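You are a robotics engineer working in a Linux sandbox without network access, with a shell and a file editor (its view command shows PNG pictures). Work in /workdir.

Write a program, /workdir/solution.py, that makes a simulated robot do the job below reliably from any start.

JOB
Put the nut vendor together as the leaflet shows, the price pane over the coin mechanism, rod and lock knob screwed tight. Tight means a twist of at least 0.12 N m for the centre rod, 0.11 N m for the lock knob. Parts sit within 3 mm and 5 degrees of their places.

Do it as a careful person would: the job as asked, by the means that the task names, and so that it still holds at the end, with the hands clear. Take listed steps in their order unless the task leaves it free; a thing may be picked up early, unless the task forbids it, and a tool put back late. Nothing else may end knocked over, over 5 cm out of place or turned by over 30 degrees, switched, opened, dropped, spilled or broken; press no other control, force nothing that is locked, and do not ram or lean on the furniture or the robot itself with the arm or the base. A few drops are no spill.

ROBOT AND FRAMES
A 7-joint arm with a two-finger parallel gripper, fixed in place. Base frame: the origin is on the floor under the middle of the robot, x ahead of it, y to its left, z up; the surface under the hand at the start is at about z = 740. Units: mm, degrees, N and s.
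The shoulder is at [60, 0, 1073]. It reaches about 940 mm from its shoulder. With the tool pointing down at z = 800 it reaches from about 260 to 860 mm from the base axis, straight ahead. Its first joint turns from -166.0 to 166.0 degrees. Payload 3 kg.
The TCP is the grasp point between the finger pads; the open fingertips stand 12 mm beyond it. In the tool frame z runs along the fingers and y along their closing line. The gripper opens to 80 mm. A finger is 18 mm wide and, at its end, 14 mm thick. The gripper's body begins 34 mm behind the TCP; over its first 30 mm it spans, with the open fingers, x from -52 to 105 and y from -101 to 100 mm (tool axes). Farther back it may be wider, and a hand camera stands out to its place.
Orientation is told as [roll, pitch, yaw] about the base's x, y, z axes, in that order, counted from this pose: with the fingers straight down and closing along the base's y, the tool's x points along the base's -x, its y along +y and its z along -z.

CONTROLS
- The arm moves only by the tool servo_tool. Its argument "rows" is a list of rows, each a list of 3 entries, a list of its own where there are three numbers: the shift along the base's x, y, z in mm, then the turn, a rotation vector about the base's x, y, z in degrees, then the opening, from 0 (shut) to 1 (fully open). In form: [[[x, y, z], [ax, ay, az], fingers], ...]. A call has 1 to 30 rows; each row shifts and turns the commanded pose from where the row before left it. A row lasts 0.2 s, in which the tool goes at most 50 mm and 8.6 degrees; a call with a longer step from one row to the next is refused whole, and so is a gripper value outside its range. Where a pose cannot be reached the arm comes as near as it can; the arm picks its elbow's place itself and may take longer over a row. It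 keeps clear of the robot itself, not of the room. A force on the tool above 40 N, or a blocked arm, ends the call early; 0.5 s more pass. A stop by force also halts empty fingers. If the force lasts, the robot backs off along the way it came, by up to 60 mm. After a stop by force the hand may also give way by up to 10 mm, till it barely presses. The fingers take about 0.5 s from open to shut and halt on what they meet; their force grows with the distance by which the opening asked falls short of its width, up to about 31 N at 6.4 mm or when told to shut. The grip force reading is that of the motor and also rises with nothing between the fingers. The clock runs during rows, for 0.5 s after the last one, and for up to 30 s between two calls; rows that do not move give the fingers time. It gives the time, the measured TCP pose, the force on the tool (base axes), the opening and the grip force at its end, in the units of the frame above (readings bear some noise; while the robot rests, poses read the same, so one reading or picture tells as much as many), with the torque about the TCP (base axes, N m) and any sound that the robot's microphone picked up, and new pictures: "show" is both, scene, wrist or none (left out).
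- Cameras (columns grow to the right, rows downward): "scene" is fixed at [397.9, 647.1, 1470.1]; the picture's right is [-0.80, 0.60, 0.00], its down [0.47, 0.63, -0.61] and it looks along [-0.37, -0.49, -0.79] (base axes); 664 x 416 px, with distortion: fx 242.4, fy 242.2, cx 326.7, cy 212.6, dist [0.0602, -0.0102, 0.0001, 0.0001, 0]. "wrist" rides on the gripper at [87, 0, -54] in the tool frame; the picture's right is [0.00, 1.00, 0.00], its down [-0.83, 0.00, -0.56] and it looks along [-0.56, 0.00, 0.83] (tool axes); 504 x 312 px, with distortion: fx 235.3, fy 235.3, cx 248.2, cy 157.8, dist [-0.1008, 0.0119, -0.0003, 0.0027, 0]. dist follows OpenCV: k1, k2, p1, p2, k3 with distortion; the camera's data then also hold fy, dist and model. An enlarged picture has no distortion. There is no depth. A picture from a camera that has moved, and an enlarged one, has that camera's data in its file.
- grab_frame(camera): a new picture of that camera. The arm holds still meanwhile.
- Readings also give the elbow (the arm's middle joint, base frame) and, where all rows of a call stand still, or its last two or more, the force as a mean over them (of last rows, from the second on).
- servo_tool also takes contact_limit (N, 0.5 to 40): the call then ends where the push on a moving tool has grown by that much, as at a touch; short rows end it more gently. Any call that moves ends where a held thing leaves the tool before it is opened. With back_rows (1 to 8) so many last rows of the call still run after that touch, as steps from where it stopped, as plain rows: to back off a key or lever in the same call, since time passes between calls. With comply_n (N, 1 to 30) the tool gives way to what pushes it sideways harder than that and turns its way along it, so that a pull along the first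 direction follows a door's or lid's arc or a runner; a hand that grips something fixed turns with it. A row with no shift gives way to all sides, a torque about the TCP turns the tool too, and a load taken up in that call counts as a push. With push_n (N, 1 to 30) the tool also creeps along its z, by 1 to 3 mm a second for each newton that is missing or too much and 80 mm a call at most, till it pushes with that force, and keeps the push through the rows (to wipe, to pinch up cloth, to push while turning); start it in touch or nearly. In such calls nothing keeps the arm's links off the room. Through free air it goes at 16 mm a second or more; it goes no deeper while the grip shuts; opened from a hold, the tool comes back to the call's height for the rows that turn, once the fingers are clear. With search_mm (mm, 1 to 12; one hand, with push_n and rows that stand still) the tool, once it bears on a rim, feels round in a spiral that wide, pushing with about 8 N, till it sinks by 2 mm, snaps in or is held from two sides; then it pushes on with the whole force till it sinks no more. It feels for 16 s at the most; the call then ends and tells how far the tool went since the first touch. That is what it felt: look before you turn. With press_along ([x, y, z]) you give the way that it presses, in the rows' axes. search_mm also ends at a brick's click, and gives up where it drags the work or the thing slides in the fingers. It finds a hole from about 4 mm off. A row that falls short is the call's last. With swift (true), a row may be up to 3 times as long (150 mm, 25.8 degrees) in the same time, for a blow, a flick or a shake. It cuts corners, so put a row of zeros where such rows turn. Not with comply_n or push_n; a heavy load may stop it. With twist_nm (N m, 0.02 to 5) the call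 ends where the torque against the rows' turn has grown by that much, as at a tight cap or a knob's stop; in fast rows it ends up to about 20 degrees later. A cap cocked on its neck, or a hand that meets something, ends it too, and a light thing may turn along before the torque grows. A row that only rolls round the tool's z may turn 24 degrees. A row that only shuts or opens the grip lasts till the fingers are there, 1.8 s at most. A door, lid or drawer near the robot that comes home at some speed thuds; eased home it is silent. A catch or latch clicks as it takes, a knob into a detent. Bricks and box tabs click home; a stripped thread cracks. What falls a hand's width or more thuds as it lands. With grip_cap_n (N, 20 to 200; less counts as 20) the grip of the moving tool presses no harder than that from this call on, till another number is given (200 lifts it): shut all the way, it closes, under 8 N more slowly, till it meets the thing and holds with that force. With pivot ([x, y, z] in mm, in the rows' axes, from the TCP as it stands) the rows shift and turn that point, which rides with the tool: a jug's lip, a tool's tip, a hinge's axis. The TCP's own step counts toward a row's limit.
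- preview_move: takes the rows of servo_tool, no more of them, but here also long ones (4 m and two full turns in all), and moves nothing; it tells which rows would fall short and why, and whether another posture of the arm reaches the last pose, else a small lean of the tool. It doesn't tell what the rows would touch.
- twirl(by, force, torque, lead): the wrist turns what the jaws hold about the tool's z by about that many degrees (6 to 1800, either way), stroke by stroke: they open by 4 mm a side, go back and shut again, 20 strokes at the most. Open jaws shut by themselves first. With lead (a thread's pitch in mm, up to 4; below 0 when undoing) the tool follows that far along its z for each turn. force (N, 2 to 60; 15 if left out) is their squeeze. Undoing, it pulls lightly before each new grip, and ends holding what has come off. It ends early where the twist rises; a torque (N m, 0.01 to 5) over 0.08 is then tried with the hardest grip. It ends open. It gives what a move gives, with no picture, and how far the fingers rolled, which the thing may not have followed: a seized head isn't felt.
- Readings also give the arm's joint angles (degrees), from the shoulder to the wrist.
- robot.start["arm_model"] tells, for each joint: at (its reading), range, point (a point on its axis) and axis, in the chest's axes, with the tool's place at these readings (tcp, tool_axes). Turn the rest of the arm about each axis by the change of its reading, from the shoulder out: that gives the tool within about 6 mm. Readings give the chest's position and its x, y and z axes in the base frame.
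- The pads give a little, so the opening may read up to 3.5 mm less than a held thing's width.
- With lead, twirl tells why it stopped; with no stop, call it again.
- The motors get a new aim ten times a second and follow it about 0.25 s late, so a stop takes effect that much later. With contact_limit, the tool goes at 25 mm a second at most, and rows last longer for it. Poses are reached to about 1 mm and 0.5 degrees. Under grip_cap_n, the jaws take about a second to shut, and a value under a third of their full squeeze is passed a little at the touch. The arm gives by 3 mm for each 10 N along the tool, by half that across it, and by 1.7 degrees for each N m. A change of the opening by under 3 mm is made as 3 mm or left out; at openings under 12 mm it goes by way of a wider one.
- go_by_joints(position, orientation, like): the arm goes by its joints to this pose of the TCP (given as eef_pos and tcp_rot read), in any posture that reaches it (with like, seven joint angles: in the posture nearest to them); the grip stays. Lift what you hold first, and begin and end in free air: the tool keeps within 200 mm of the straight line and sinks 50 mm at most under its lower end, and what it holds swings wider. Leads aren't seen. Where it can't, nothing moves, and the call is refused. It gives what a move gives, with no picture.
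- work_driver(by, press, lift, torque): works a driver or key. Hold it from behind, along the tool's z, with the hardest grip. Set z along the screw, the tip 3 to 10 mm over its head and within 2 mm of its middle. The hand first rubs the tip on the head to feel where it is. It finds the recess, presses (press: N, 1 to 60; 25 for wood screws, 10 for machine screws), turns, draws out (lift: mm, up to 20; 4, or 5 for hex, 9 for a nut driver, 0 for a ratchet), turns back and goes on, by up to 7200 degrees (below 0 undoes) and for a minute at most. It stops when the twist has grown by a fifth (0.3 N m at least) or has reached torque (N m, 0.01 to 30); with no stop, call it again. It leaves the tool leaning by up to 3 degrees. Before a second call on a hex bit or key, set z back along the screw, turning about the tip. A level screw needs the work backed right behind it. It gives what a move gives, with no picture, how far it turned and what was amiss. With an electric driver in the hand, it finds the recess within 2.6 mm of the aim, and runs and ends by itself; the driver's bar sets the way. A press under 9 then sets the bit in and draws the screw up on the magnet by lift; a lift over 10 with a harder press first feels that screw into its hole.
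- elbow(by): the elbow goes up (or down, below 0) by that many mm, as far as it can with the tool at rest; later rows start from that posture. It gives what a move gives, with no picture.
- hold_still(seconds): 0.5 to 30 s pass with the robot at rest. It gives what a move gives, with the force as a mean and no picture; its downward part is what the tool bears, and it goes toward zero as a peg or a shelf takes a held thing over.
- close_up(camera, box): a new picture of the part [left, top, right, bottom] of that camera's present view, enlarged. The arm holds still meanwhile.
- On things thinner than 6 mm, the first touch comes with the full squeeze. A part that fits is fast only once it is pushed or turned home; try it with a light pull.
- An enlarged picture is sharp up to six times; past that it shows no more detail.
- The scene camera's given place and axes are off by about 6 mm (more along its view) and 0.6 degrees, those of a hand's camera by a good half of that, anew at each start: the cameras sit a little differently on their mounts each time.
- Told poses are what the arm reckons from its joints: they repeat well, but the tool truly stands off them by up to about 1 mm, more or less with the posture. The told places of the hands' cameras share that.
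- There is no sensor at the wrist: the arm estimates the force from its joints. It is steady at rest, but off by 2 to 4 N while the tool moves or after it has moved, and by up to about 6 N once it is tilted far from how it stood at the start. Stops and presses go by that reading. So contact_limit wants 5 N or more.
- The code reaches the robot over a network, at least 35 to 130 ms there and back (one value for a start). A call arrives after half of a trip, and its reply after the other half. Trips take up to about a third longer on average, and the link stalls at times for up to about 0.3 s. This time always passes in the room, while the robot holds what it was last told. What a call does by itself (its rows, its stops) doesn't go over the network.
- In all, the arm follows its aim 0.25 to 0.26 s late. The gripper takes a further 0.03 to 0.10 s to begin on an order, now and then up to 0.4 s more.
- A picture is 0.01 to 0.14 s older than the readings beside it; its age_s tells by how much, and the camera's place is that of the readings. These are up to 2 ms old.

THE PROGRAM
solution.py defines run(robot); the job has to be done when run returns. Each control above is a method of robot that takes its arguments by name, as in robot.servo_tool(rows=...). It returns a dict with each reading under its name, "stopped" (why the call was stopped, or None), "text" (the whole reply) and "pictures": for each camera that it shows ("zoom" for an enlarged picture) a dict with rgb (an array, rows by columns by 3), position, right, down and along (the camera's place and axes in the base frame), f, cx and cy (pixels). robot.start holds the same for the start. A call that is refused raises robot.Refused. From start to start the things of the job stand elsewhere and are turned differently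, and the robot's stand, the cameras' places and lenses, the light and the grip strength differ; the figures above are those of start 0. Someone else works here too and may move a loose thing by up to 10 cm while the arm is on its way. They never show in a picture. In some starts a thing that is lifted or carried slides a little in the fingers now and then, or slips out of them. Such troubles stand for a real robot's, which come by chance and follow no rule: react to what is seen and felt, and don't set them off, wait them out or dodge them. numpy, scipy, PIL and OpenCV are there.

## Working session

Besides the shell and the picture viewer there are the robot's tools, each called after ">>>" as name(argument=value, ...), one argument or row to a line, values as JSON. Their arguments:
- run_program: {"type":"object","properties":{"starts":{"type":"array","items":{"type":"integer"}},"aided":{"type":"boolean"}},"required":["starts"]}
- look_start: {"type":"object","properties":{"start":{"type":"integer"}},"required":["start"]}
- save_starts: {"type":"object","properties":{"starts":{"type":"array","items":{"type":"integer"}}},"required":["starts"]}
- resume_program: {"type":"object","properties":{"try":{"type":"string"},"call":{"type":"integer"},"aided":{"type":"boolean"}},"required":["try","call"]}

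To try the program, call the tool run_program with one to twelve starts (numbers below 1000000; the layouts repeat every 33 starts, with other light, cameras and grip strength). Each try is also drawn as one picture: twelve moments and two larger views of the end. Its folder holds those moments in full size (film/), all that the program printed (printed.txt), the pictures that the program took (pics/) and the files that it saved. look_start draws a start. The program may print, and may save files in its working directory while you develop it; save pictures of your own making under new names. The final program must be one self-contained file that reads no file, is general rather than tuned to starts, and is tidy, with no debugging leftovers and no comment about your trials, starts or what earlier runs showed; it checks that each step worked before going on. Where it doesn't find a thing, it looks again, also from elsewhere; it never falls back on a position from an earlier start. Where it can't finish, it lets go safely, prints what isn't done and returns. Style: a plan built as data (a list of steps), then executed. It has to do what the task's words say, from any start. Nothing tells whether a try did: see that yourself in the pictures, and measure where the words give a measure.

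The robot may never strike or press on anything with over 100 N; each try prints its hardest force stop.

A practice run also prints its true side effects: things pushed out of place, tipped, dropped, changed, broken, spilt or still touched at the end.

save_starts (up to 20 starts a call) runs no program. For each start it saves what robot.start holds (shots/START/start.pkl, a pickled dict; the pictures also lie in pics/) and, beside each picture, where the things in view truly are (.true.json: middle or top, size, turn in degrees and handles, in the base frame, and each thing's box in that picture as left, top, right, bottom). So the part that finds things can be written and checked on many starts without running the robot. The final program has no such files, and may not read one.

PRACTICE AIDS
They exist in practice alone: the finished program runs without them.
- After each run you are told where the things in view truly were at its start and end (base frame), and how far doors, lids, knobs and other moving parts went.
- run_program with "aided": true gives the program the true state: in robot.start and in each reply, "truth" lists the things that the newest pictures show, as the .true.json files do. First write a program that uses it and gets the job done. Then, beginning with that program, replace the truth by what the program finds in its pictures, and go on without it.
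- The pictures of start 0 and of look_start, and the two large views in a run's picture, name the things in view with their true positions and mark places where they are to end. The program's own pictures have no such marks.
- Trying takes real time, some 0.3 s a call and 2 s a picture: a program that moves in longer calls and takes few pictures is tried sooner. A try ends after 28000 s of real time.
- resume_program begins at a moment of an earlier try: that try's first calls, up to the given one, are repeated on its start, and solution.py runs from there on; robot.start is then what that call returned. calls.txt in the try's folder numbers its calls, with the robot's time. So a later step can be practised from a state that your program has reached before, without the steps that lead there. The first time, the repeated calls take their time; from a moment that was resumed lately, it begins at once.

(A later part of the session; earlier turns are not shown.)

```bash
cd /workdir/dev; cat p3_parts.py p4_arm.py
```

```text
# ---------------------------------------------------------------- the parts
# Each part's origin is on its underside; its front is its -y.

def body_shape():
    return Shape([square(141, 0, 8, edges=""), square(130.3, 8, 84.5, edges="ts"),
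                  square(120.1, 12, 84.5, cut=True, edges="t"),
                  block(-25.15, 25.15, -65.15, -60.05, 39.3, 84.5, cut=True),
                  block(-24, 24, -85, -65, 8, 34, edges=""), block(-60, 60, 12.4, 15.4, 12, 22, edges="t"),
                  disc(12, 12, 112.3), disc(6, 112.3, 128, edges="s")])


def mechanism_shape():
    return Shape([block(-29.85, 29.85, -6.05, -3.25, 0, 44, edges="ts"),
                  block(-24.4, 24.4, -3.25, 2.5, 0, 44, edges="ts"),
                  block(-24.4, 24.4, 2.5, 3.3, 0, 35.8, edges=""),
                  block(-29.85, 29.85, 3.3, 6.05, 0, 35.8, edges="ts"),
                  block(-18.5, 18.5, 6.05, 17.6, 0.5, 33),
                  block(-16.3, 16.3, -19.5, -9.2, 13, 19.5, edges="t")], 1.2)


def drawer_shape():
    return Shape([block(-57.7, 57.7, -20.15, 20.15, 0, 49.8, edges="t"),
                  block(-55.4, 55.4, -17.8, 17.8, 2, 49.8, cut=True, edges="t"),
                  block(-1.9, 1.9, -17.3, 17.3, 2, 69.7)])


def deck_shape():
    return Shape([square(118, 0, 6.7, edges=""), square(130, 6.7, 26.8), disc(84.2, 10.9, 26.8, cut=True),
                  *[square(14.6, 10.9, 26.8, x, y, cut=True, edges="t") for x, y in CORNERS],
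                  disc(12.8, 0, 10.9, cut=True, edges="t"), disc(20.6, 0, 10.9, 0, -27, cut=True, edges="t"),
                  disc(8, 26.8, 35, 0, -47), disc(4, 35, 42.5, 0, -47)])


def wheel_shape():
    return Shape([disc(81.7, 0, 13.7), disc(21.5, 13.7, 23.8), disc(13, 0, 23.8, cut=True, edges="t"),
                  *[disc(22.9, 0, 13.7, x, y, cut=True, edges="t") for x, y in POCKETS]], 1.5)


def sleeve_shape():
    return Shape([disc(22.1, 0, 12.1), disc(27.1, 12.1, 20.2), disc(21, 12.1, 20.2, cut=True, edges="t")], 1.0)


def cover_shape():
    arc = np.radians(np.linspace(-54.2, 54.2, 13) - 90)
    sector = np.vstack([[0, 0], 41 * np.c_[np.cos(arc), np.sin(arc)]])
    return Shape([disc(25.8, 0, 2.7), Prism(0, 2.7, sector, edges="t"),
                  block(-6.9, 6.9, -52, -40, 0, 2.7), block(-1.75, 1.75, -38.6, -17.4, 2.7, 19.6),
                  disc(7.1, 0, 2.7, cut=True, edges="t"), disc(5, 0, 2.7, 0, -47, cut=True, edges="t")], 1.0)


def rod_shape():
    return Shape([disc(16, 0, 79), disc(5.9, 79, 110, edges="s")], 1.0)


def post_shape():
    return Shape([square(5.8, 0, 110, edges="t"),
                  *[square(4.8, 0, 110, x, y) for x in (-4.5, 4.5) for y in (-4.5, 4.5)]], 0.6)


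def pane_shape():
    return Shape([block(-51, 51, -1.5, 1.5, 0, 93)], clear=True)


def lid_shape():
    return Shape([square(132.9, 0, 10), disc(39.3, 10, 21.5), disc(7.4, 0, 21.5, cut=True, edges="t")])


def knob_shape():
    return Shape([disc(26.8, 0, 15, edges=""), disc(22, 15, 19.1, edges="t"), disc(7, 0, 8, cut=True, edges="")], 0.7)


def post_rack_shape():
    return Shape([block(-55, 55, -75, 75, 0, 19.6), square(18, 5, 19.6, *ROD_HOLE, cut=True, edges="t"),
                  *[square(16.4, 5, 19.6, x, y, cut=True, edges="t") for x, y in POST_HOLES]])


def pane_rack_shape():
    return Shape([block(-62, 62, -75, 75, 0, 19.6),
                  *[block(-53, 53, y - 2.25, y + 2.25, 5, 19.6, cut=True, edges="t") for y in SLOTS]])


def leaflet_shape():
    """The leaning leaflet and its easel, as steps that begin at its lower edge."""
    return Shape([block(-220, 220, 0.5 * z - 10, 190, z, z + 15) for z in range(0, 270, 15)], 8.0)


CORNERS = [(x, y) for x in (-54.6, 54.6) for y in (-54.6, 54.6)]
POCKETS = [(26.3 * np.cos(a), 26.3 * np.sin(a)) for a in np.radians([90, 210, 330])]
POST_HOLES = [(x, y) for x in (-28, 28) for y in (0, 50)]
ROD_HOLE = (0, -50)
SLOTS = (-54, -18, 18, 54)
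CHAMFER = 2.0

# period: the turn after which the part looks the same (0 if round)
# patch: the width, length, middle's y and height of the coloured patch that it shows from above
# enough: the share of its edges that must fit a picture
# leans: how it may come to lie after a fall; enough_fallen: the share that must then fit three pictures
Kind = namedtuple("Kind", "name shape period colour patch enough leans enough_fallen",
                  defaults=(None, None, 0.5, (), 0.5))

BODY = Kind("body", body_shape(), 360, "red", (130, 130, 0, 84))
MECHANISM = Kind("coin mechanism", mechanism_shape(), 360, "grey", (56, 26, 2, 33), 0.5, (44, 119, -90, -144), 0.55)
DRAWER = Kind("coin drawer", drawer_shape(), 180, "dark", (116, 40, 0, 50), 0.5, (90,))
DECK = Kind("deck", deck_shape(), 360, "dark", (130, 130, 0, 27))
WHEEL = Kind("wheel", wheel_shape(), 120, "white", (74, 74, 0, 14))
SLEEVE = Kind("sleeve", sleeve_shape(), 0, "orange", (24, 24, 0, 18), 0.5, (78, 180))
COVER = Kind("chute cover", cover_shape(), 360, "blue", (44, 44, -22, 3))
ROD = Kind("centre rod", rod_shape(), 0, "grey", (16, 90, 0, 14), 0.5, (30, 60, 90), 0.46)
POST = Kind("post", post_shape(), 90, "grey", (14, 100, 0, 14), 0.5, (30, 60, 90), 0.6)
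PANE = Kind("clear pane", pane_shape(), 180, "glass", (94, 94, 0, 3), 0.5, (60, 76, 90))
PRICE_PANE = PANE._replace(name="price pane")
LID = Kind("lid", lid_shape(), 90, "red", (133, 133, 0, 9))
KNOB = Kind("lock knob", knob_shape(), 0, "grey", (24, 24, 0, 18), 0.7, (90, 180), 0.4)
POST_RACK = Kind("post rack", post_rack_shape(), 360, "wood", (110, 150, 0, 19))
PANE_RACK = Kind("pane rack", pane_rack_shape(), 180, "wood", (124, 150, 0, 19))
LEAFLET = Kind("leaflet", leaflet_shape(), 360)
TABLE_EDGE = Kind("table's edge", Shape([block(-250, 250, 0, 500, -20, 0, edges="t")], 5.0), 360)
PANE_SIDES = Shape([block(-51, 51, -1.5, 1.5, 0, 93, edges="s")], 1.0, clear=True)


@functools.lru_cache(maxsize=None)
def finger_shape(opening, pads=True):
    """Both fingers in the tool's frame."""
    pieces = ((11, 27, -34, -11), (10, 20, -11, -5), (9, 14.5, -5, 11.5))[:3 if pads else 2]
    return Shape([block(-half, half, side * opening / 2, side * (opening / 2 + thick), z0, z1)
                  for side in (-1, 1) for half, thick, z0, z1 in pieces], 3.0)


PALM = Shape([block(-23, 23, -101, 101, -64, -34), block(-32, 32, -104, 104, -100, -64),
              block(-46, 46, -104, 104, -160, -100), block(-52, -23, -23, 23, -90, -34),
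              block(23, 106, -18, 18, -100, -38)], 12.0)


# ---------------------------------------------------------------- the arm

DOWN = np.diag([-1.0, 1.0, -1.0])
SHOULDER = np.array([60.0, 0.0, 1073.0])
NEAREST, FARTHEST = 222, 713
UPPER_ARM, FOREARM, WRIST = 326.6, 392.8, 56.0


class Trouble(Exception):
    """A step did not go as it should."""


def tool_pose(at, yaw, tilt=0.0):
    """Fingers down at that yaw; a tilt above 0 raises the camera's side."""
    return frame(turn((0, 0, yaw)) @ turn((0, tilt, 0)) @ DOWN, at)


def bearing(point):
    return np.degrees(np.arctan2(point[1], point[0] - SHOULDER[0]))


def radius(point):
    return np.hypot(point[0] - SHOULDER[0], point[1])


def heading(T):
    return np.degrees(np.arctan2(-T[0, 1], T[1, 1]))


def twist(T):
    """The tool's yaw against the arm's bearing, counted within the last joint's range."""
    return wrap(heading(T) - bearing(T[:3, 3]) - 45) + 45


def stretch(T):
    """The distance from the shoulder to the wrist that the pose takes."""
    d = T[:3, 3] - 207 * T[:3, 2] - SHOULDER
    along = d @ T[:3, 2]
    return np.hypot(norm(d - along * T[:3, 2]) - 88, along)


def wrist_of(T):
    """Where the forearm ends with the tool at T, and the direction of the hinge there."""
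    top = T[:3, 3] - 207 * T[:3, 2]
    left = unit(np.cross(top - SHOULDER, T[:3, 2]))
    return top - 88 * np.cross(T[:3, 2], left), left


def wrist_balls(T):
    """The middles of balls of the radius WRIST that wrap the wrist and the forearm's end."""
    wrist, left = wrist_of(T)
    back = unit(UP - unit((wrist - SHOULDER) * (1, 1, 0)))
    offsets = ((0, 0), (40, 0), (78, 0), (78, 70), (50, 150))
    return np.array([T[:3, 3] - 207 * T[:3, 2], *[wrist + aside * left + along * back for aside, along in offsets]])


def bend(T):
    """The angle by which the tool is bent from the forearm's line toward the arm's foot."""
    d = wrist_of(T)[0] - SHOULDER
    inner = np.arccos(np.clip((FOREARM ** 2 + d @ d - UPPER_ARM ** 2) / (2 * FOREARM * norm(d)), -1, 1))
    tool = np.arctan2(T[:2, 2] @ unit(d[:2]), -T[2, 2])
    return np.degrees(np.arccos(-d[2] / norm(d)) - inner - tool) - 12


def reachable(T):
    return NEAREST < stretch(T) < FARTHEST and -108 < twist(T) < 198 and bend(T) > -48


def farther(T, by=2.0):
    """T, shifted away from the arm's foot."""
    return shifted(T, by * unit((T[:3, 3] - SHOULDER) * (1, 1, 0)))


def within_reach(T):
    """T, drawn in toward the arm's foot or pushed out from it as far as it has to be."""
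    while stretch(T) > FARTHEST and radius(T[:3, 3]) > 300:
        T = farther(T, -2)
    while stretch(T) < NEAREST:
        T = farther(T)
    return T


def sweep(A, B, pace):
    """Poses from A to B round the arm's foot, turning the way that the wrist allows."""
    ends = [np.array([radius(T[:3, 3]), bearing(T[:3, 3]), T[2, 3], twist(T)]) for T in (A, B)]
    leans = [Rotation.from_matrix(turn((0, 0, -heading(T))) @ T[:3, :3] @ DOWN).as_rotvec(degrees=True) for T in (A, B)]
    d = ends[1] - ends[0]
    length = norm(np.array([d[0], np.radians(d[1]) * max(ends[0][0], ends[1][0]), d[2]]))
    n = int(max(length / 42, norm(np.r_[d[1] + d[3], leans[1] - leans[0]]) / 7.7) / pace) + 1
    out = []
    for share in np.arange(1, n + 1) / n:
        r, b, z, t = ends[0] + share * d
        lean = leans[0] + share * (leans[1] - leans[0])
        out.append(frame(turn((0, 0, b + t)) @ turn(lean) @ DOWN,
                         (SHOULDER[0] + r * np.cos(np.radians(b)), r * np.sin(np.radians(b)), z)))
    return out


def step_between(A, B):
    """The shift and the turn that lead from pose A to pose B."""
    return np.r_[B[:3, 3] - A[:3, 3], turn_between(A, B)]


def part_way(A, B, share):
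    return nudged(A, share * step_between(A, B), A[:3, 3])


def line(A, B, step=40.0):
    """Poses from A to B on a straight line."""
    move = step_between(A, B)
    n = int(max(norm(move[:3]) / step, norm(move[3:]) / min(7.8, step))) + 1
    return [part_way(A, B, k / n) for k in range(1, n + 1)]


def eased(start, poses):
    """The poses with a slow first and last row; none if they go nowhere."""
    if norm(step_between(start, poses[-1])) < 0.01:
        return []
    return [part_way(start, poses[0], 0.3), *poses[:-1], part_way([start, *poses][-2], poses[-1], 0.7), poses[-1]]


class Arm:
    """Keeps the measured pose and the commanded one, and turns poses into rows."""

    def __init__(self, robot):
        self.robot, self.opening = robot, 80.0
        self.read(robot.start)
        self.aim = self.pose

    def read(self, reply):
        turned = Rotation.from_euler("xyz", reply["tcp_rot"], degrees=True).as_matrix()
        self.pose = frame(turned @ DOWN, reply["eef_pos"])
        self.width, self.joints = reply["width"], reply["joint angles"]
        return reply["stopped"]

    def call(self, control, **arguments):
        """Works a control of the robot; gives the reason if it was stopped."""
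        try:
            return self.read(control(**arguments))
        except self.robot.Refused as refusal:
            raise Trouble(f"the robot refused a move ({refusal})") from None

    @property
    def at(self):
        return self.pose[:3, 3]

    def rows(self, poses):
        return [[(B[:3, 3] - A[:3, 3]).tolist(), turn_between(A, B).tolist(), self.opening / 80]
                for A, B in zip([self.aim, *poses], poses)]

    def follow(self, poses, **options):
        """Goes through the poses; gives the reason if it was stopped."""
        for k in range(0, len(poses), 30):
            stopped = self.call(self.robot.servo_tool, rows=self.rows(poses[k:k + 30]), **options)
            self.aim = poses[k:k + 30][-1]
            if stopped or "push_n" in options or norm(self.at - self.aim[:3, 3]) > 8:
                self.aim = self.pose
                return stopped
        return None

    def move(self, T, step=40.0, **options):
        return self.follow(line(self.aim, T, step), **options)

    def shift(self, by, step=40.0, **options):
        return self.move(shifted(self.aim, by), step, **options)

    def roll(self, by, step=7.8, **options):
        return self.move(nudged(self.aim, np.r_[0, 0, 0, by * UP], self.aim[:3, 3]), step, **options)

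    def fingers(self, opening, **options):
        self.opening = float(np.clip(opening, 0, 80))
        self.follow([self.aim], **options)

    def twirl(self, by, squeeze, torque, pitch):
        """Screws a part on; gives whether the twist rose to the torque."""
        stopped = self.call(self.robot.twirl, by=by, force=squeeze, torque=torque, lead=pitch)
        self.aim, self.opening = self.pose, self.width
        return "rose to the torque" in (stopped or "")

    def wound_up(self, limit):
        """Whether the elbow has drifted to one side by more than the limit, or the wrist is past its working range."""
        drift = np.abs([self.joints[0] - bearing(self.at), self.joints[2]]).max()
        return drift > limit or not -114 < twist(self.pose) < 204 or abs(self.joints[6] + twist(self.pose)) > 120

    def unwind(self, T):
        """Goes by the joints to a pose in free air, with the elbow straight up; a wide swing is made in stages."""
        angles = Rotation.from_matrix(T[:3, :3] @ DOWN).as_euler("xyz", degrees=True).tolist()
        usual = np.array([bearing(T[:3, 3]), 0, 0, 120, 0, 60, -twist(T)])
        share = 1.0
        for _ in range(8):
            try:
                like = self.joints + share * (usual - self.joints)
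                self.call(self.robot.go_by_joints, position=T[:3, 3].tolist(), orientation=angles, like=like.tolist())
            except Trouble:
                share /= 2
                continue
            self.aim = self.pose
            if share == 1:
                return
            share = 1.0

    def error(self, T, point=(0, 0, 0)):
        """The shift of a point of the tool, and the turn, that are missing to the pose T."""
        return np.r_[apply(T, point) - apply(self.pose, point), turn_between(self.pose, T)]

    def corrected(self, T):
        """The aim that should bring the tool to T, given how far it now lags its aim."""
        return nudged(T, self.error(self.aim), T[:3, 3])

    def land(self, T, point=(0, 0, 0)):
        """Brings a point of the tool exactly to where the pose T has it.

        The joints stick on very small moves, so each correction comes down from a little hop.
        """
        for k in range(12):
            error = self.error(T, point)
            if norm(error[:2]) <= 0.25 + 0.025 * k and abs(error[2]) <= 1.0 and norm(error[3:]) <= 0.5 + 0.02 * k:
                break
            aim = nudged(self.aim, max(0.35, 0.9 - 0.25 * k) * error, apply(self.aim, point))
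            stopped = self.follow([*line(self.aim, shifted(aim, 5 * UP)), shifted(aim, 2.5 * UP), aim])
            if stopped:
                return stopped
        return None
```

```bash
cd /workdir/dev; sed -n 1,290p p5_bench.py
```

```text
# ---------------------------------------------------------------- finding things

CELL = 4.0


def colour_classes(view):
    """Masks of the picture's colours, judged against the green of the table."""
    log = np.log(np.maximum(view.smooth, 0) + 4)
    green = log[..., 1] - (log[..., 0] + log[..., 2]) / 2
    table = (green > 0.11) & (green < 0.27) & (np.abs(log[..., 0] - log[..., 2]) < 0.28)
    if table.mean() < 0.03:
        return None
    log = log - np.median(log[table], 0)
    a, b, light = log[..., 0] - log[..., 1], log[..., 2] - log[..., 1], log.max(-1)
    plain = (a > 0.075) & (a < 0.33) & (b > 0.02) & (b < 0.35)
    yellow = (b < -0.65) & (a < 0.28 - 0.2 * b)
    return {"table": (np.abs(a) < 0.08) & (np.abs(b) < 0.08),
            "red": (a > 0.38) & (b > -0.1) & (b < 0.3),
            "orange": (b < -0.42) & (a > 0.3 - 0.2 * b),
            "yellow": yellow,
            "glass": (b > 0.05) & (a > -0.02) & (a < b - 0.02) | yellow,
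            "wood": (a > 0.26) & (a < 0.56) & (b < -0.06) & (b > -0.5),
            "blue": (b > 0.3) & (a < 0.08),
            "white": plain & (light > 0.3),
            "paper": plain & (light > -0.05),
            "dark": plain & (light < -0.08),
            "grey": plain | (light < -0.9)}


def silhouette(view, items):
    """A mask of the pixels that the shapes cover."""
    mask = np.zeros(view.rgb.shape[:2], np.uint8)
    for shape, T in items:
        for prism in shape.prisms:
            if not prism.cut:
                pixels = np.clip(view.project(apply(T, prism.corners)), -3000, 3000)
                cv2.fillConvexPoly(mask, cv2.convexHull(np.round(pixels).astype(np.int32)), 1)
    return cv2.dilate(mask, np.ones((5, 5), np.uint8)) > 0


def largest_patch(mask, opening):
    """The convex outline (cells) of a mask's largest piece."""
    mask = cv2.morphologyEx(mask.astype(np.uint8), cv2.MORPH_OPEN, np.ones((opening, opening), np.uint8))
    contours = cv2.findContours(mask, cv2.RETR_EXTERNAL, cv2.CHAIN_APPROX_SIMPLE)[0]
    return cv2.convexHull(max(contours, key=cv2.contourArea)) if contours else None


class Chart:
    """What wide views show, laid out on a level grid round the robot."""

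    ORIGIN, SIZE = np.array([-500.0, -1100.0]), (420, 550)

    def __init__(self, views, table=None):
        self.views = [(view, classes) for view, classes in zip(views, map(colour_classes, views)) if classes]
        self.xy = self.ORIGIN + CELL * np.stack(np.meshgrid(*map(np.arange, self.SIZE)), -1)
        self.table = table
        if table is None:
            self.table = np.zeros(self.xy.shape[:2], np.uint8)
            outline = largest_patch(self.layer("table", 0) > 0.4, 7)
            if outline is not None:
                cv2.fillConvexPoly(self.table, outline, 1)

    def layer(self, colour, height, others=()):
        """How surely each cell shows the colour at that height, leaving out what the others hide."""
        points = np.dstack([self.xy, np.full(self.xy.shape[:2], TABLE + height)])
        total, weight = np.zeros((2, *points.shape[:2]))
        for view, classes in self.views:
            free = ~silhouette(view, [*view.screens, *others])
            pair = np.dstack([classes[colour] & free, free]).astype(np.float32)
            got = cv2.remap(pair, view.project(points).astype(np.float32), None, cv2.INTER_LINEAR)
            steep = unit(view.eye - points)[..., 2] ** 4
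            total, weight = total + steep * got[..., 0], weight + steep * got[..., 1]
        return (total / (weight + 0.01)).astype(np.float32)

    def on_table(self, point):
        cell = np.round((point[:2] - self.ORIGIN) / CELL).astype(int)
        return (cell >= 0).all() and (cell < self.SIZE).all() and self.table[cell[1], cell[0]] > 0

    def candidates(self, kind, others, level, count=7):
        """Rough poses at which the colours suggest such a part, the likeliest first."""
        width, length, middle, height = kind.patch
        layer = self.layer(kind.colour, level - TABLE + height, others)
        layer *= cv2.erode(self.table, np.ones((7, 7), np.uint8))
        half = int(np.hypot(width, length) / 2 / CELL) + 5
        offsets = CELL * np.stack(np.meshgrid(*[np.arange(-half, half + 1)] * 2), -1)
        yaws = np.arange(0, 90 if width == length else 180, 10)
        scores = []
        for yaw in yaws:
            beyond = (np.abs(offsets @ pose(yaw=yaw)[:2, :2]) - (width / 2, length / 2)).max(-1)
            inside, ring = beyond <= 0, (beyond > 2) & (beyond < 16)
            scores.append(cv2.filter2D(layer, -1, inside / inside.sum() - 0.7 * ring / ring.sum()))
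        best, yaw = np.max(scores, 0), yaws[np.argmax(scores, 0)]
        best[norm(self.xy - SHOULDER[:2]) > 930] = 0
        for shape, T in others:
            if shape is LEAFLET.shape:
                local = (self.xy - T[:2, 3]) @ T[:2, :2]
                best[((local > shape.low[:2] - 25) & (local < shape.high[:2] + 25)).all(-1)] = 0
        for _ in range(count):
            cell = np.unravel_index(best.argmax(), best.shape)
            if best[cell] < 0.08:
                return
            yield pose(*self.xy[cell], level, yaw[cell]) @ pose(0, -middle)
            best[norm(self.xy - self.xy[cell]) < 20 + 0.5 * max(width, length)] = 0

    def near_side(self, mask):
        """The pose of that side of a mask's largest piece which faces the robot; None if there is no long one."""
        outline = largest_patch(mask, 3)
        if outline is None:
            return None
        corners = self.ORIGIN + CELL * cv2.approxPolyDP(outline, 3, True)[:, 0]
        sides = [((a + b) / 2, b - a) for a, b in zip(corners, np.roll(corners, -1, 0))]
        middle, along = max(sides, key=lambda side: np.linalg.det([side[1], unit(side[0] - SHOULDER[:2])]))
        return pose(*middle, TABLE, np.degrees(np.arctan2(along[1], along[0]))) if norm(along) > 200 else None

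    def leaflet(self):
        """The pose of the leaflet's lower edge."""
        paper = ((self.layer("paper", 0) > 0.45) & (self.table > 0)).astype(np.uint8)
        return self.near_side(cv2.morphologyEx(paper, cv2.MORPH_CLOSE, np.ones((3, 3), np.uint8)))


class Thing:
    """A part, where it stood at first and is now believed to be, the level on which it stands and what it stands in."""

    def __init__(self, kind, T, level=TABLE, carrier=None):
        self.kind, self.shape, self.first = kind, kind.shape, T
        self.pose, self.level, self.carrier = T, level, carrier
        self.astray = False

    @property
    def root(self):
        return self.carrier.root if self.carrier else self

    @property
    def middle(self):
        return apply(self.pose, self.shape.middle)

    @property
    def corners(self):
        return apply(self.pose, self.shape.corners)


def ring_pose(r, angle, z, tilt):
    return tool_pose((SHOULDER[0] + r * np.cos(np.radians(angle)), r * np.sin(np.radians(angle)), z), angle, tilt)


class Bench:
    """The arm, its camera and all that is known of the things on the table."""

    def __init__(self, robot):
        self.robot, self.arm = robot, Arm(robot)
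        self.lens = robot.start["pictures"]["wrist"]
        self.camera = inv(self.arm.pose) @ View(self.lens).told
        self.mount = np.eye(4)
        self.things, self.chart = [], None
        self.held, self.in_hand = None, None

    def all(self, kind):
        return [thing for thing in self.things if thing.kind is kind]

    def others(self, *left_out):
        """Shapes and poses of the things, but for the given ones."""
        if self.held:
            self.held.pose = self.arm.pose @ self.in_hand
        return [(thing.shape, thing.pose) for thing in self.things if thing not in left_out]

    def relocate(self, thing, T):
        """Notes a thing's new pose; what stands in it goes along."""
        for rider in self.things:
            if rider.carrier is thing:
                self.relocate(rider, T @ inv(thing.pose) @ rider.pose)
        thing.pose = T

    @contextlib.contextmanager
    def supposing(self):
        """Lets things be moved in thought; afterwards they are noted where they were."""
        noted = [(thing.pose, thing.level, thing.carrier) for thing in self.things]
        try:
            yield
        finally:
            for thing, state in zip(self.things, noted):
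                thing.pose, thing.level, thing.carrier = state

    # ------------------------------------------------------------ moving

    def headroom(self, T):
        """How far the tool must rise from T to pass well over everything."""
        fingers = apply(T, finger_shape(round(self.arm.opening)).corners)
        pieces = [fingers, *[apply(T, prism.corners) for prism in PALM.prisms]]
        pieces += [middle + WRIST * SIX_WAYS for middle in wrist_balls(T)]
        if self.held:
            pieces.append(apply(T @ self.in_hand, self.held.shape.corners))
        rise = TABLE + 25 - min(piece[:, 2].min() for piece in pieces)
        for shape, place in self.others(self.held):
            back = inv(upright(place, place[2, 3]))
            for piece in pieces:
                q = apply(back, piece)
                under = ((q.min(0) - 15 < shape.highs) & (q.max(0) + 15 > shape.lows))[:, :2].all(1)
                if under.any():
                    rise = max(rise, shape.highs[under, 2].max() + 18 - q[:, 2].min())
        return rise

    def route(self, goal):
        """Poses that lead up, over everything on the way, and down to the goal; a squat load is kept low."""
        start = self.arm.aim
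        pace = 0.7 if self.held else 1
        climb = 22 if self.held and not self.held.shape.tall else 0
        gain = max(0, goal[2, 3] - start[2, 3])
        path = [start, *sweep(start, shifted(goal, (start[2, 3] - goal[2, 3]) * UP), pace)]
        needs = [max(z + self.headroom(within_reach(shifted(T, z * UP))) for z in {0, gain}) for T in path[1:]]
        needs = np.maximum.accumulate([0, *needs, gain])
        rises = [(needs[k + 1:] - climb * np.arange(len(path) - k)).max() for k in range(len(path))]
        path = [within_reach(shifted(T, rise * UP)) for T, rise in zip(path, rises)]
        across = [T for A, B in zip(path, path[1:]) for T in line(A, B, 49)]
        poses = []
        for leg in (line(start, path[0]), across, line(path[-1], goal)):
            poses += eased((poses or [start])[-1], leg)
        return poses

    def unwind(self):
        """Rises well over everything and brings the joints back to their usual posture."""
        arm = self.arm
        clear = shifted(arm.aim, max(0, self.headroom(arm.aim)) * UP)
        high = shifted(arm.aim, (TABLE + (500 if self.held else 420) - arm.aim[2, 3]) * UP)
        high = farther(high, np.clip(radius(arm.at), 400, 600) - radius(arm.at))
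        arm.follow(eased(arm.aim, [*line(arm.aim, within_reach(clear)), *line(within_reach(clear), high)]))
        arm.unwind(nudged(high, np.r_[0, 0, 0, (45 - twist(high)) * UP], high[:3, 3]))

    def travel(self, goal):
        """Goes to the goal; if the arm falls short, it tries once more from its usual posture."""
        arm = self.arm
        for unwinding in (arm.wound_up(80 if self.held else 35), True):
            if unwinding:
                self.unwind()
            stopped = arm.follow(self.route(goal))
            if stopped:
                raise Trouble(f"the arm was stopped on its way ({stopped})")
            if norm(arm.error(goal)) < 6:
                return
        raise Trouble("the arm cannot get to its goal")

    def dip_to(self, goal):
        """Goes to a goal that may lie between taller things, feeling its way down there; False if it meets one."""
        depth = self.headroom(goal) - 15
        self.travel(within_reach(shifted(goal, depth * UP)) if depth > 0 else goal)
        return depth <= 0 or not self.arm.move(goal, 8, contact_limit=10)

    def aimed(self, point, distance, turned, tilt):
        """The tool's pose whose camera looks at the point from that distance."""
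        T = tool_pose((0, 0, 0), bearing(point) + turned, tilt)
        return shifted(T, point - apply(T @ self.camera, (0, 0, distance)))

    def go_above(self, T):
        """Goes to T, or as near to it as the arm's reach and the things below allow."""
        self.travel(within_reach(shifted(T, max(0, self.headroom(T)) * UP)))

    def overlook(self, point, turned=0):
        """Goes high over the point, to see it from as straight above as the arm allows."""
        poses = [self.aimed(point, (TABLE + 420 - point[2]) / np.cos(np.radians(34 - tilt)), turned, tilt)
                 for tilt in (30, 22, 14, 6, -2, -10)]
        self.travel(within_reach(next((T for T in poses if stretch(T) < 660), poses[-1])))

    # ------------------------------------------------------------ looking

    def pixels(self, points):
        """Where the points lie in the hand camera's plain picture."""
        q = apply(inv(self.arm.pose @ self.camera @ self.mount), points)
        q = q[:, :2] / np.maximum(q[:, 2:], 20)
        square_radius = np.minimum((q ** 2).sum(1, keepdims=True), 2)
        k1, k2 = self.lens["dist"][:2]
        q = q * (1 + k1 * square_radius + k2 * square_radius ** 2)
        return q * self.lens["f"] + (self.lens["cx"], self.lens["cy"])

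    def picture(self, points=None, margin=8.0):
        """A view from the hand, enlarged so that it just holds the points with a margin (mm)."""
        size = np.array(self.lens["rgb"].shape[1::-1], float)
        middle, half = size / 2, size / 2
        if points is not None:
            around = margin * np.array([(1, 0, 0), (-1, 0, 0), (0, 1, 0), (0, -1, 0)])
            at = np.clip(self.pixels((points[:, None] + around).reshape(-1, 3)), 0, size)
            half = size / 2 * np.clip((np.ptp(at, axis=0) / size).max(), 1 / 6, 1)
            middle = np.clip((at.min(0) + at.max(0)) / 2, half, size - half)
        box = np.clip(np.r_[middle - half, middle + half], 0, np.r_[size, size]).round(1).tolist()
        shot = self.robot.close_up(camera="wrist", box=box)["pictures"]["zoom"]
        return View(shot, self.mount, [(finger_shape(round(self.arm.width)), self.arm.pose)])

    def in_good_view(self, points):
        eye = self.arm.pose @ self.camera
        q = apply(inv(eye), points)
```

```bash
cd /workdir/dev; sed -n 291,540p p5_bench.py
```

```text
        steep = unit(eye[:3, 3] - points)[:, 2].min() > 0.8
        return steep and q[:, 2].min() > 150 and (np.abs(q[:, :2] / q[:, 2:] + (0, 0.12)) < (0.75, 0.38)).all()

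    def inspect(self, kind, rough, others, turned=0):
        """Takes a close look at a place where such a part may stand."""
        corners = apply(rough, kind.shape.corners)
        if turned or not self.in_good_view(corners):
            self.overlook(corners.mean(0), turned)
        slack = ON_TABLE if self.all(BODY) else UNCALIBRATED
        return match(self.picture(corners, 30), kind, rough, 24, others, any_yaw=True, slack=slack)

    def find(self, kind, chart, others, turned=0, level=TABLE):
        """The pose of such a part among what the chart suggests, or None."""
        for rough in chart.candidates(kind, others, level):
            found = self.inspect(kind, rough, others, turned)
            if found.share >= kind.enough and found.points > 30:
                return found.pose
        return None

    def draw_chart(self, offset=0):
        """Looks over the whole table, from an inner ring of places and then from an outer one."""
        views = []
        way = 1 if bearing(self.arm.at) < 0 else -1
        for angle in way * np.arange(-80, 81, 40) + offset:
            self.travel(ring_pose(400, angle, 1170, 20))
            views.append(self.picture())
        self.chart = Chart(views)
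        for angle in way * np.arange(104, -105, -26) + offset:
            if self.chart.on_table(ring_pose(720, angle, 0, 0)[:3, 3]):
                self.travel(ring_pose(650, angle, 1130, 14))
                views.append(self.picture())
        self.chart = Chart(views)

    def calibrate(self, body):
        """Finds how the camera really sits on the hand, from views of the body from four sides."""
        views = []
        body.pose = upright(body.pose, TABLE)
        for turned, tilt, distance in ((170, 28, 285), (90, 0, 285), (10, -20, 285), (-80, 0, 285), (0, 25, 370)):
            T = self.aimed(body.middle, distance, turned, tilt)
            T = T if reachable(T) else self.aimed(body.middle, distance, turned, tilt / 4 + 8)
            if reachable(T):
                self.go_above(T)
                views.append(self.picture(body.corners))
        seen = [match(view, BODY, body.pose, 14, slack=UNCALIBRATED).pose for view in views]

        def mount(values):
            return frame(turn(values[3:6]), values[:3])

        def place(k, values):
            T = shifted(nudged(body.pose, values[6:12], body.middle), values[12 + 3 * k:15 + 3 * k])
            return views[k].pose @ inv(views[k].told @ mount(values)) @ T

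        slack = np.r_[3, 3, 3, 0.3, 0.3, 0.3, ON_TABLE, [0.25] * 3 * len(views)]
        values = np.r_[np.zeros(12), np.ravel([T[:3, 3] - body.pose[:3, 3] for T in seen])]
        items = [(view, body.shape, functools.partial(place, k), ()) for k, view in enumerate(views)]
        values, good, counts = adjust(items, slack, values, (6, 5, 4, 3, 2, 1.5, 1.5))
        if len(views) < 2 or good.sum() < 0.4 * counts.sum():
            raise Trouble("the camera could not be calibrated on the body")
        self.mount, body.pose = mount(values), nudged(body.pose, values[6:12], body.middle)
        for view, _ in self.chart.views:
            view.pose = view.told @ self.mount

    def yellowness(self, pane, views):
        """The share of yellow where a pane at that pose would bear the price label."""
        label = apply(pane, [(x, 0, z) for x in range(-36, 37, 6) for z in range(50, 79, 4)])
        total, weight = 0.0, 0.02
        for view, classes in views:
            at = view.project(label)
            u, v = np.round(at[view.within(at) & ~view.hidden(label)]).astype(int).T
            facing = abs(unit(view.eye - label[0]) @ pane[:3, 1]) * view.scale(label[0]) / len(label)
            total, weight = total + facing * classes["yellow"][v, u].sum(), weight + facing * len(u)
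        return total / weight

    def add(self, kind, T):
        """Notes a thing, and with a rack the parts that stand in it."""
        thing = Thing(kind, T)
        self.things.append(thing)
        if kind is POST_RACK:
            self.things += [Thing(POST, T @ pose(x, y, 5), TABLE + 5, thing) for x, y in POST_HOLES]
            self.things.append(Thing(ROD, T @ pose(*ROD_HOLE, 5), TABLE + 5, thing))
        if kind is PANE_RACK:
            places = sorted((T @ pose(0, y, 5) for y in SLOTS), key=lambda at: -self.yellowness(at, self.chart.views))
            self.things += [Thing(PANE if k else PRICE_PANE, at, TABLE + 5, thing) for k, at in enumerate(places)]
        return thing

    def take_stock(self):
        """Finds all parts; what is missed is looked for again from other places."""
        missing = [BODY, LID, DECK, POST_RACK, PANE_RACK, DRAWER, WHEEL, COVER, SLEEVE, SLEEVE, SLEEVE, MECHANISM, KNOB]
        for offset, turned in ((0, 0), (13, 50), (-9, -50)):
            self.draw_chart(offset)
            leaflet = None if self.all(LEAFLET) else self.chart.leaflet()
            if leaflet is not None:
                self.add(LEAFLET, leaflet)
            for kind in list(missing):
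                T = self.find(kind, self.chart, self.others(), turned)
                if T is not None:
                    missing.remove(kind)
                    thing = self.add(kind, T)
                    if kind is BODY:
                        self.calibrate(thing)
            if not missing:
                return
        raise Trouble("not found: " + ", ".join(kind.name for kind in missing))

    def recheck(self, thing, span=6):
        """Looks at a thing where it should stand and notes its exact pose; False if it is gone, None if hidden."""
        view = self.picture(thing.corners, span + 2)
        found = match(view, thing.kind, upright(thing.pose, thing.level), span, self.others(thing))
        if found.points < 40 or (self.held and found.points < 250 and found.share < 0.8):
            return None
        if found.share < thing.kind.enough:
            return False
        self.relocate(thing, found.pose)
        return True

    def locate(self, thing):
        """Makes sure where a thing stands, with a free view of it."""
        self.overlook(thing.middle)
        if not self.recheck(thing, 12):
            self.seek(thing)

    def room(self, thing, T):
        """The distance from the thing's footprint, were it at T, to the other things; 0 near the table's edge."""
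        shape = thing.shape
        if not all(map(self.chart.on_table, apply(T, shape.corners + 25 * np.sign(shape.corners))[::2])):
            return 0
        footprint = apply(T, list(itertools.product(*np.linspace(shape.low, shape.high, 8).T[:2], [1.0])))
        return min(other.shape.distance(apply(inv(other.pose), footprint))
                   for other in self.things if other is not thing and not other.carrier)

    def free_places(self, part, ample=70):
        """Poses on the table within easy reach where the part has room, near ones with ample room first."""
        yaws = (0, 45, 90, 135) if part.kind.period else (0,)
        grid = itertools.product(range(360, 700, 40), range(-100, 101, 5), yaws)
        places = [pose(*ring_pose(r, angle, TABLE, 0)[:3, 3], angle + yaw) for r, angle, yaw in grid]
        rooms = [(self.room(part, T), T) for T in places]
        rooms.sort(key=lambda pair: norm(pair[1][:3, 3] - part.middle) / 10 - min(pair[0], ample))
        return [T for room, T in rooms if room > 12]

    def seek(self, thing):
        """Finds a thing that is not where it stood: near that place, else anywhere on the table."""
        group = [other for other in self.things if other.root is thing.root]
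        for turned in (0, 70, -60, None):
            if turned is None:
                self.draw_chart(7)
            else:
                self.overlook(thing.middle, turned)
            chart = self.chart if turned is None else Chart([self.picture()], self.chart.table)
            T = self.find(thing.kind, chart, self.others(*group), turned or 0, thing.level)
            if T is not None:
                period = thing.kind.period or 1
                T = T @ pose(yaw=period * round((yaw_of(thing.pose) - yaw_of(T)) / period))
                self.relocate(thing.root, T @ inv(thing.pose) @ thing.root.pose)
                return
        raise Trouble(f"the {thing.kind.name} cannot be found")

    def ground(self, point, others):
        """A pose on whatever lies uppermost under the point."""
        column = np.r_[point[:2], TABLE] + np.arange(230)[:, None] * UP
        solid = [column[shape.holds(apply(inv(T), column)), 2].max(initial=TABLE)
                 for shape, T in others if not shape.clear]
        return pose(*point[:2], max(solid))

    def views_round(self, middle, size):
        """A view from above and two slanting ones of what lies within `size` of a point."""
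        around = middle + (size + 20) * SIX_WAYS
        self.overlook(middle)
        views = [self.picture(around)]
        for turned in (0, 90):
            self.go_above(self.aimed(middle, 300, turned, 0))
            views.append(self.picture(around))
        return views

    def survey(self, part, place):
        """The likeliest pose of a part that lies near the place in any way."""
        size = norm(part.shape.high - part.shape.low) / 2
        views = self.views_round(place[:3, 3] + (0.2 if part.shape.clear else 0.7) * size * UP, size)
        leans = part.kind.leans if part.shape.clear else (0, *part.kind.leans)
        fits = [match_fallen(views, part.kind, lean, place, self.others(part)) for lean in leans]
        return max(fits, key=lambda found: found.share)

    def fallen_pose(self, part, point):
        """The pose of a part that has fallen near the point, once it is in the middle of the views; else None."""
        fits, enough = [], part.kind.enough_fallen
        while len(fits) < 3:
            found = self.survey(part, self.ground(point, self.others(part)))
            fits.append(found)
            before, point = point, apply(found.pose, part.shape.middle)
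            if found.share < 0.7 * enough or (found.share > enough and norm((point - before)[:2]) < 14):
                break
        best = max(fits, key=lambda found: found.share)
        return best.pose if best.share > enough else None

    def way_back(self, part):
        """Points from where a part is believed to be, a little way toward where it first stood."""
        back = (part.first[:3, 3] - part.middle) * (1, 1, 0)
        return [part.middle + length * unit(back) for length in range(0, min(int(norm(back)) + 1, 180), 45)]

    def coloured_places(self, part, near):
        """Where a part's colour shows, near its believed place or anywhere; the look is taken once they are needed."""
        views = []
        for turned in (0, 90) if near else ():
            self.overlook(np.r_[part.middle[:2], TABLE], turned)
            views.append(self.picture())
        if not near:
            self.draw_chart(7)
        chart = Chart(views, self.chart.table) if near else self.chart
        known = self.others(part, *self.all(POST_RACK), *self.all(PANE_RACK))
        yield from (apply(T, (0, part.kind.patch[2], 0)) for T in chart.candidates(part.kind, known, TABLE, 3))

    def search(self, part, *places):
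        """Looks for a fallen part at the places in turn and notes how it lies; False if it is not found."""
        poses = (self.fallen_pose(part, point) for point in itertools.chain(*places))
        T = next((T for T in poses if T is not None), None)
        if T is None:
            return False
        if part.kind is PRICE_PANE:
            views = Chart([self.picture()], self.chart.table).views
            T = max(T, T @ upended(part.shape), key=lambda way_up: self.yellowness(way_up, views))
        if abs(lean_of(T)) < 5:
            T = upright(T, TABLE if T[2, 3] < TABLE + 2 else T[2, 3])
        if not (part.carrier and T[2, 2] == 1 and norm(T[:3, 3] - part.pose[:3, 3]) < 4):
            part.carrier, part.level = None, T[2, 3]
        part.pose = T
        return True

    def slot_of(self, pane):
        """A pane's first pose on its rack."""
        return inv(self.all(PANE_RACK)[0].first) @ pane.first

    def search_rack(self, pane):
        """Looks whether a pane stands in its slot or leans from about there, and notes it; False if it does neither."""
        rack = self.all(PANE_RACK)[0]
        self.locate(rack)
        slot = rack.pose @ self.slot_of(pane)
        views = self.views_round(apply(slot, pane.shape.middle), 60)
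        stances = [(0, 0, lean) for lean in (-5, 0, 5)]
        stances += [(side * y, 13, side * (0.55 * y - 27)) for side in (-1, 1) for y in range(-6, 25, 6)]
        fits = [fit(views, PANE_SIDES, slot @ frame(turn((lean, 0, 0)), (0, y, z)), (1.5, 1.5, 1.5, 2, 0.7, 1),
                    self.others(pane), about=np.zeros(3), axes=slot[:3, :3], reaches=(5, 4, 3, 2.5, 2, 2))
                for y, z, lean in stances]
        found = max(fits, key=lambda found: found.share)
        if found.share < 0.43:
            return False
        pane.pose, pane.carrier = (slot, rack) if abs(lean_of(found.pose)) < 9 else (found.pose, None)
        pane.level = pane.pose[2, 3]
        return True
```

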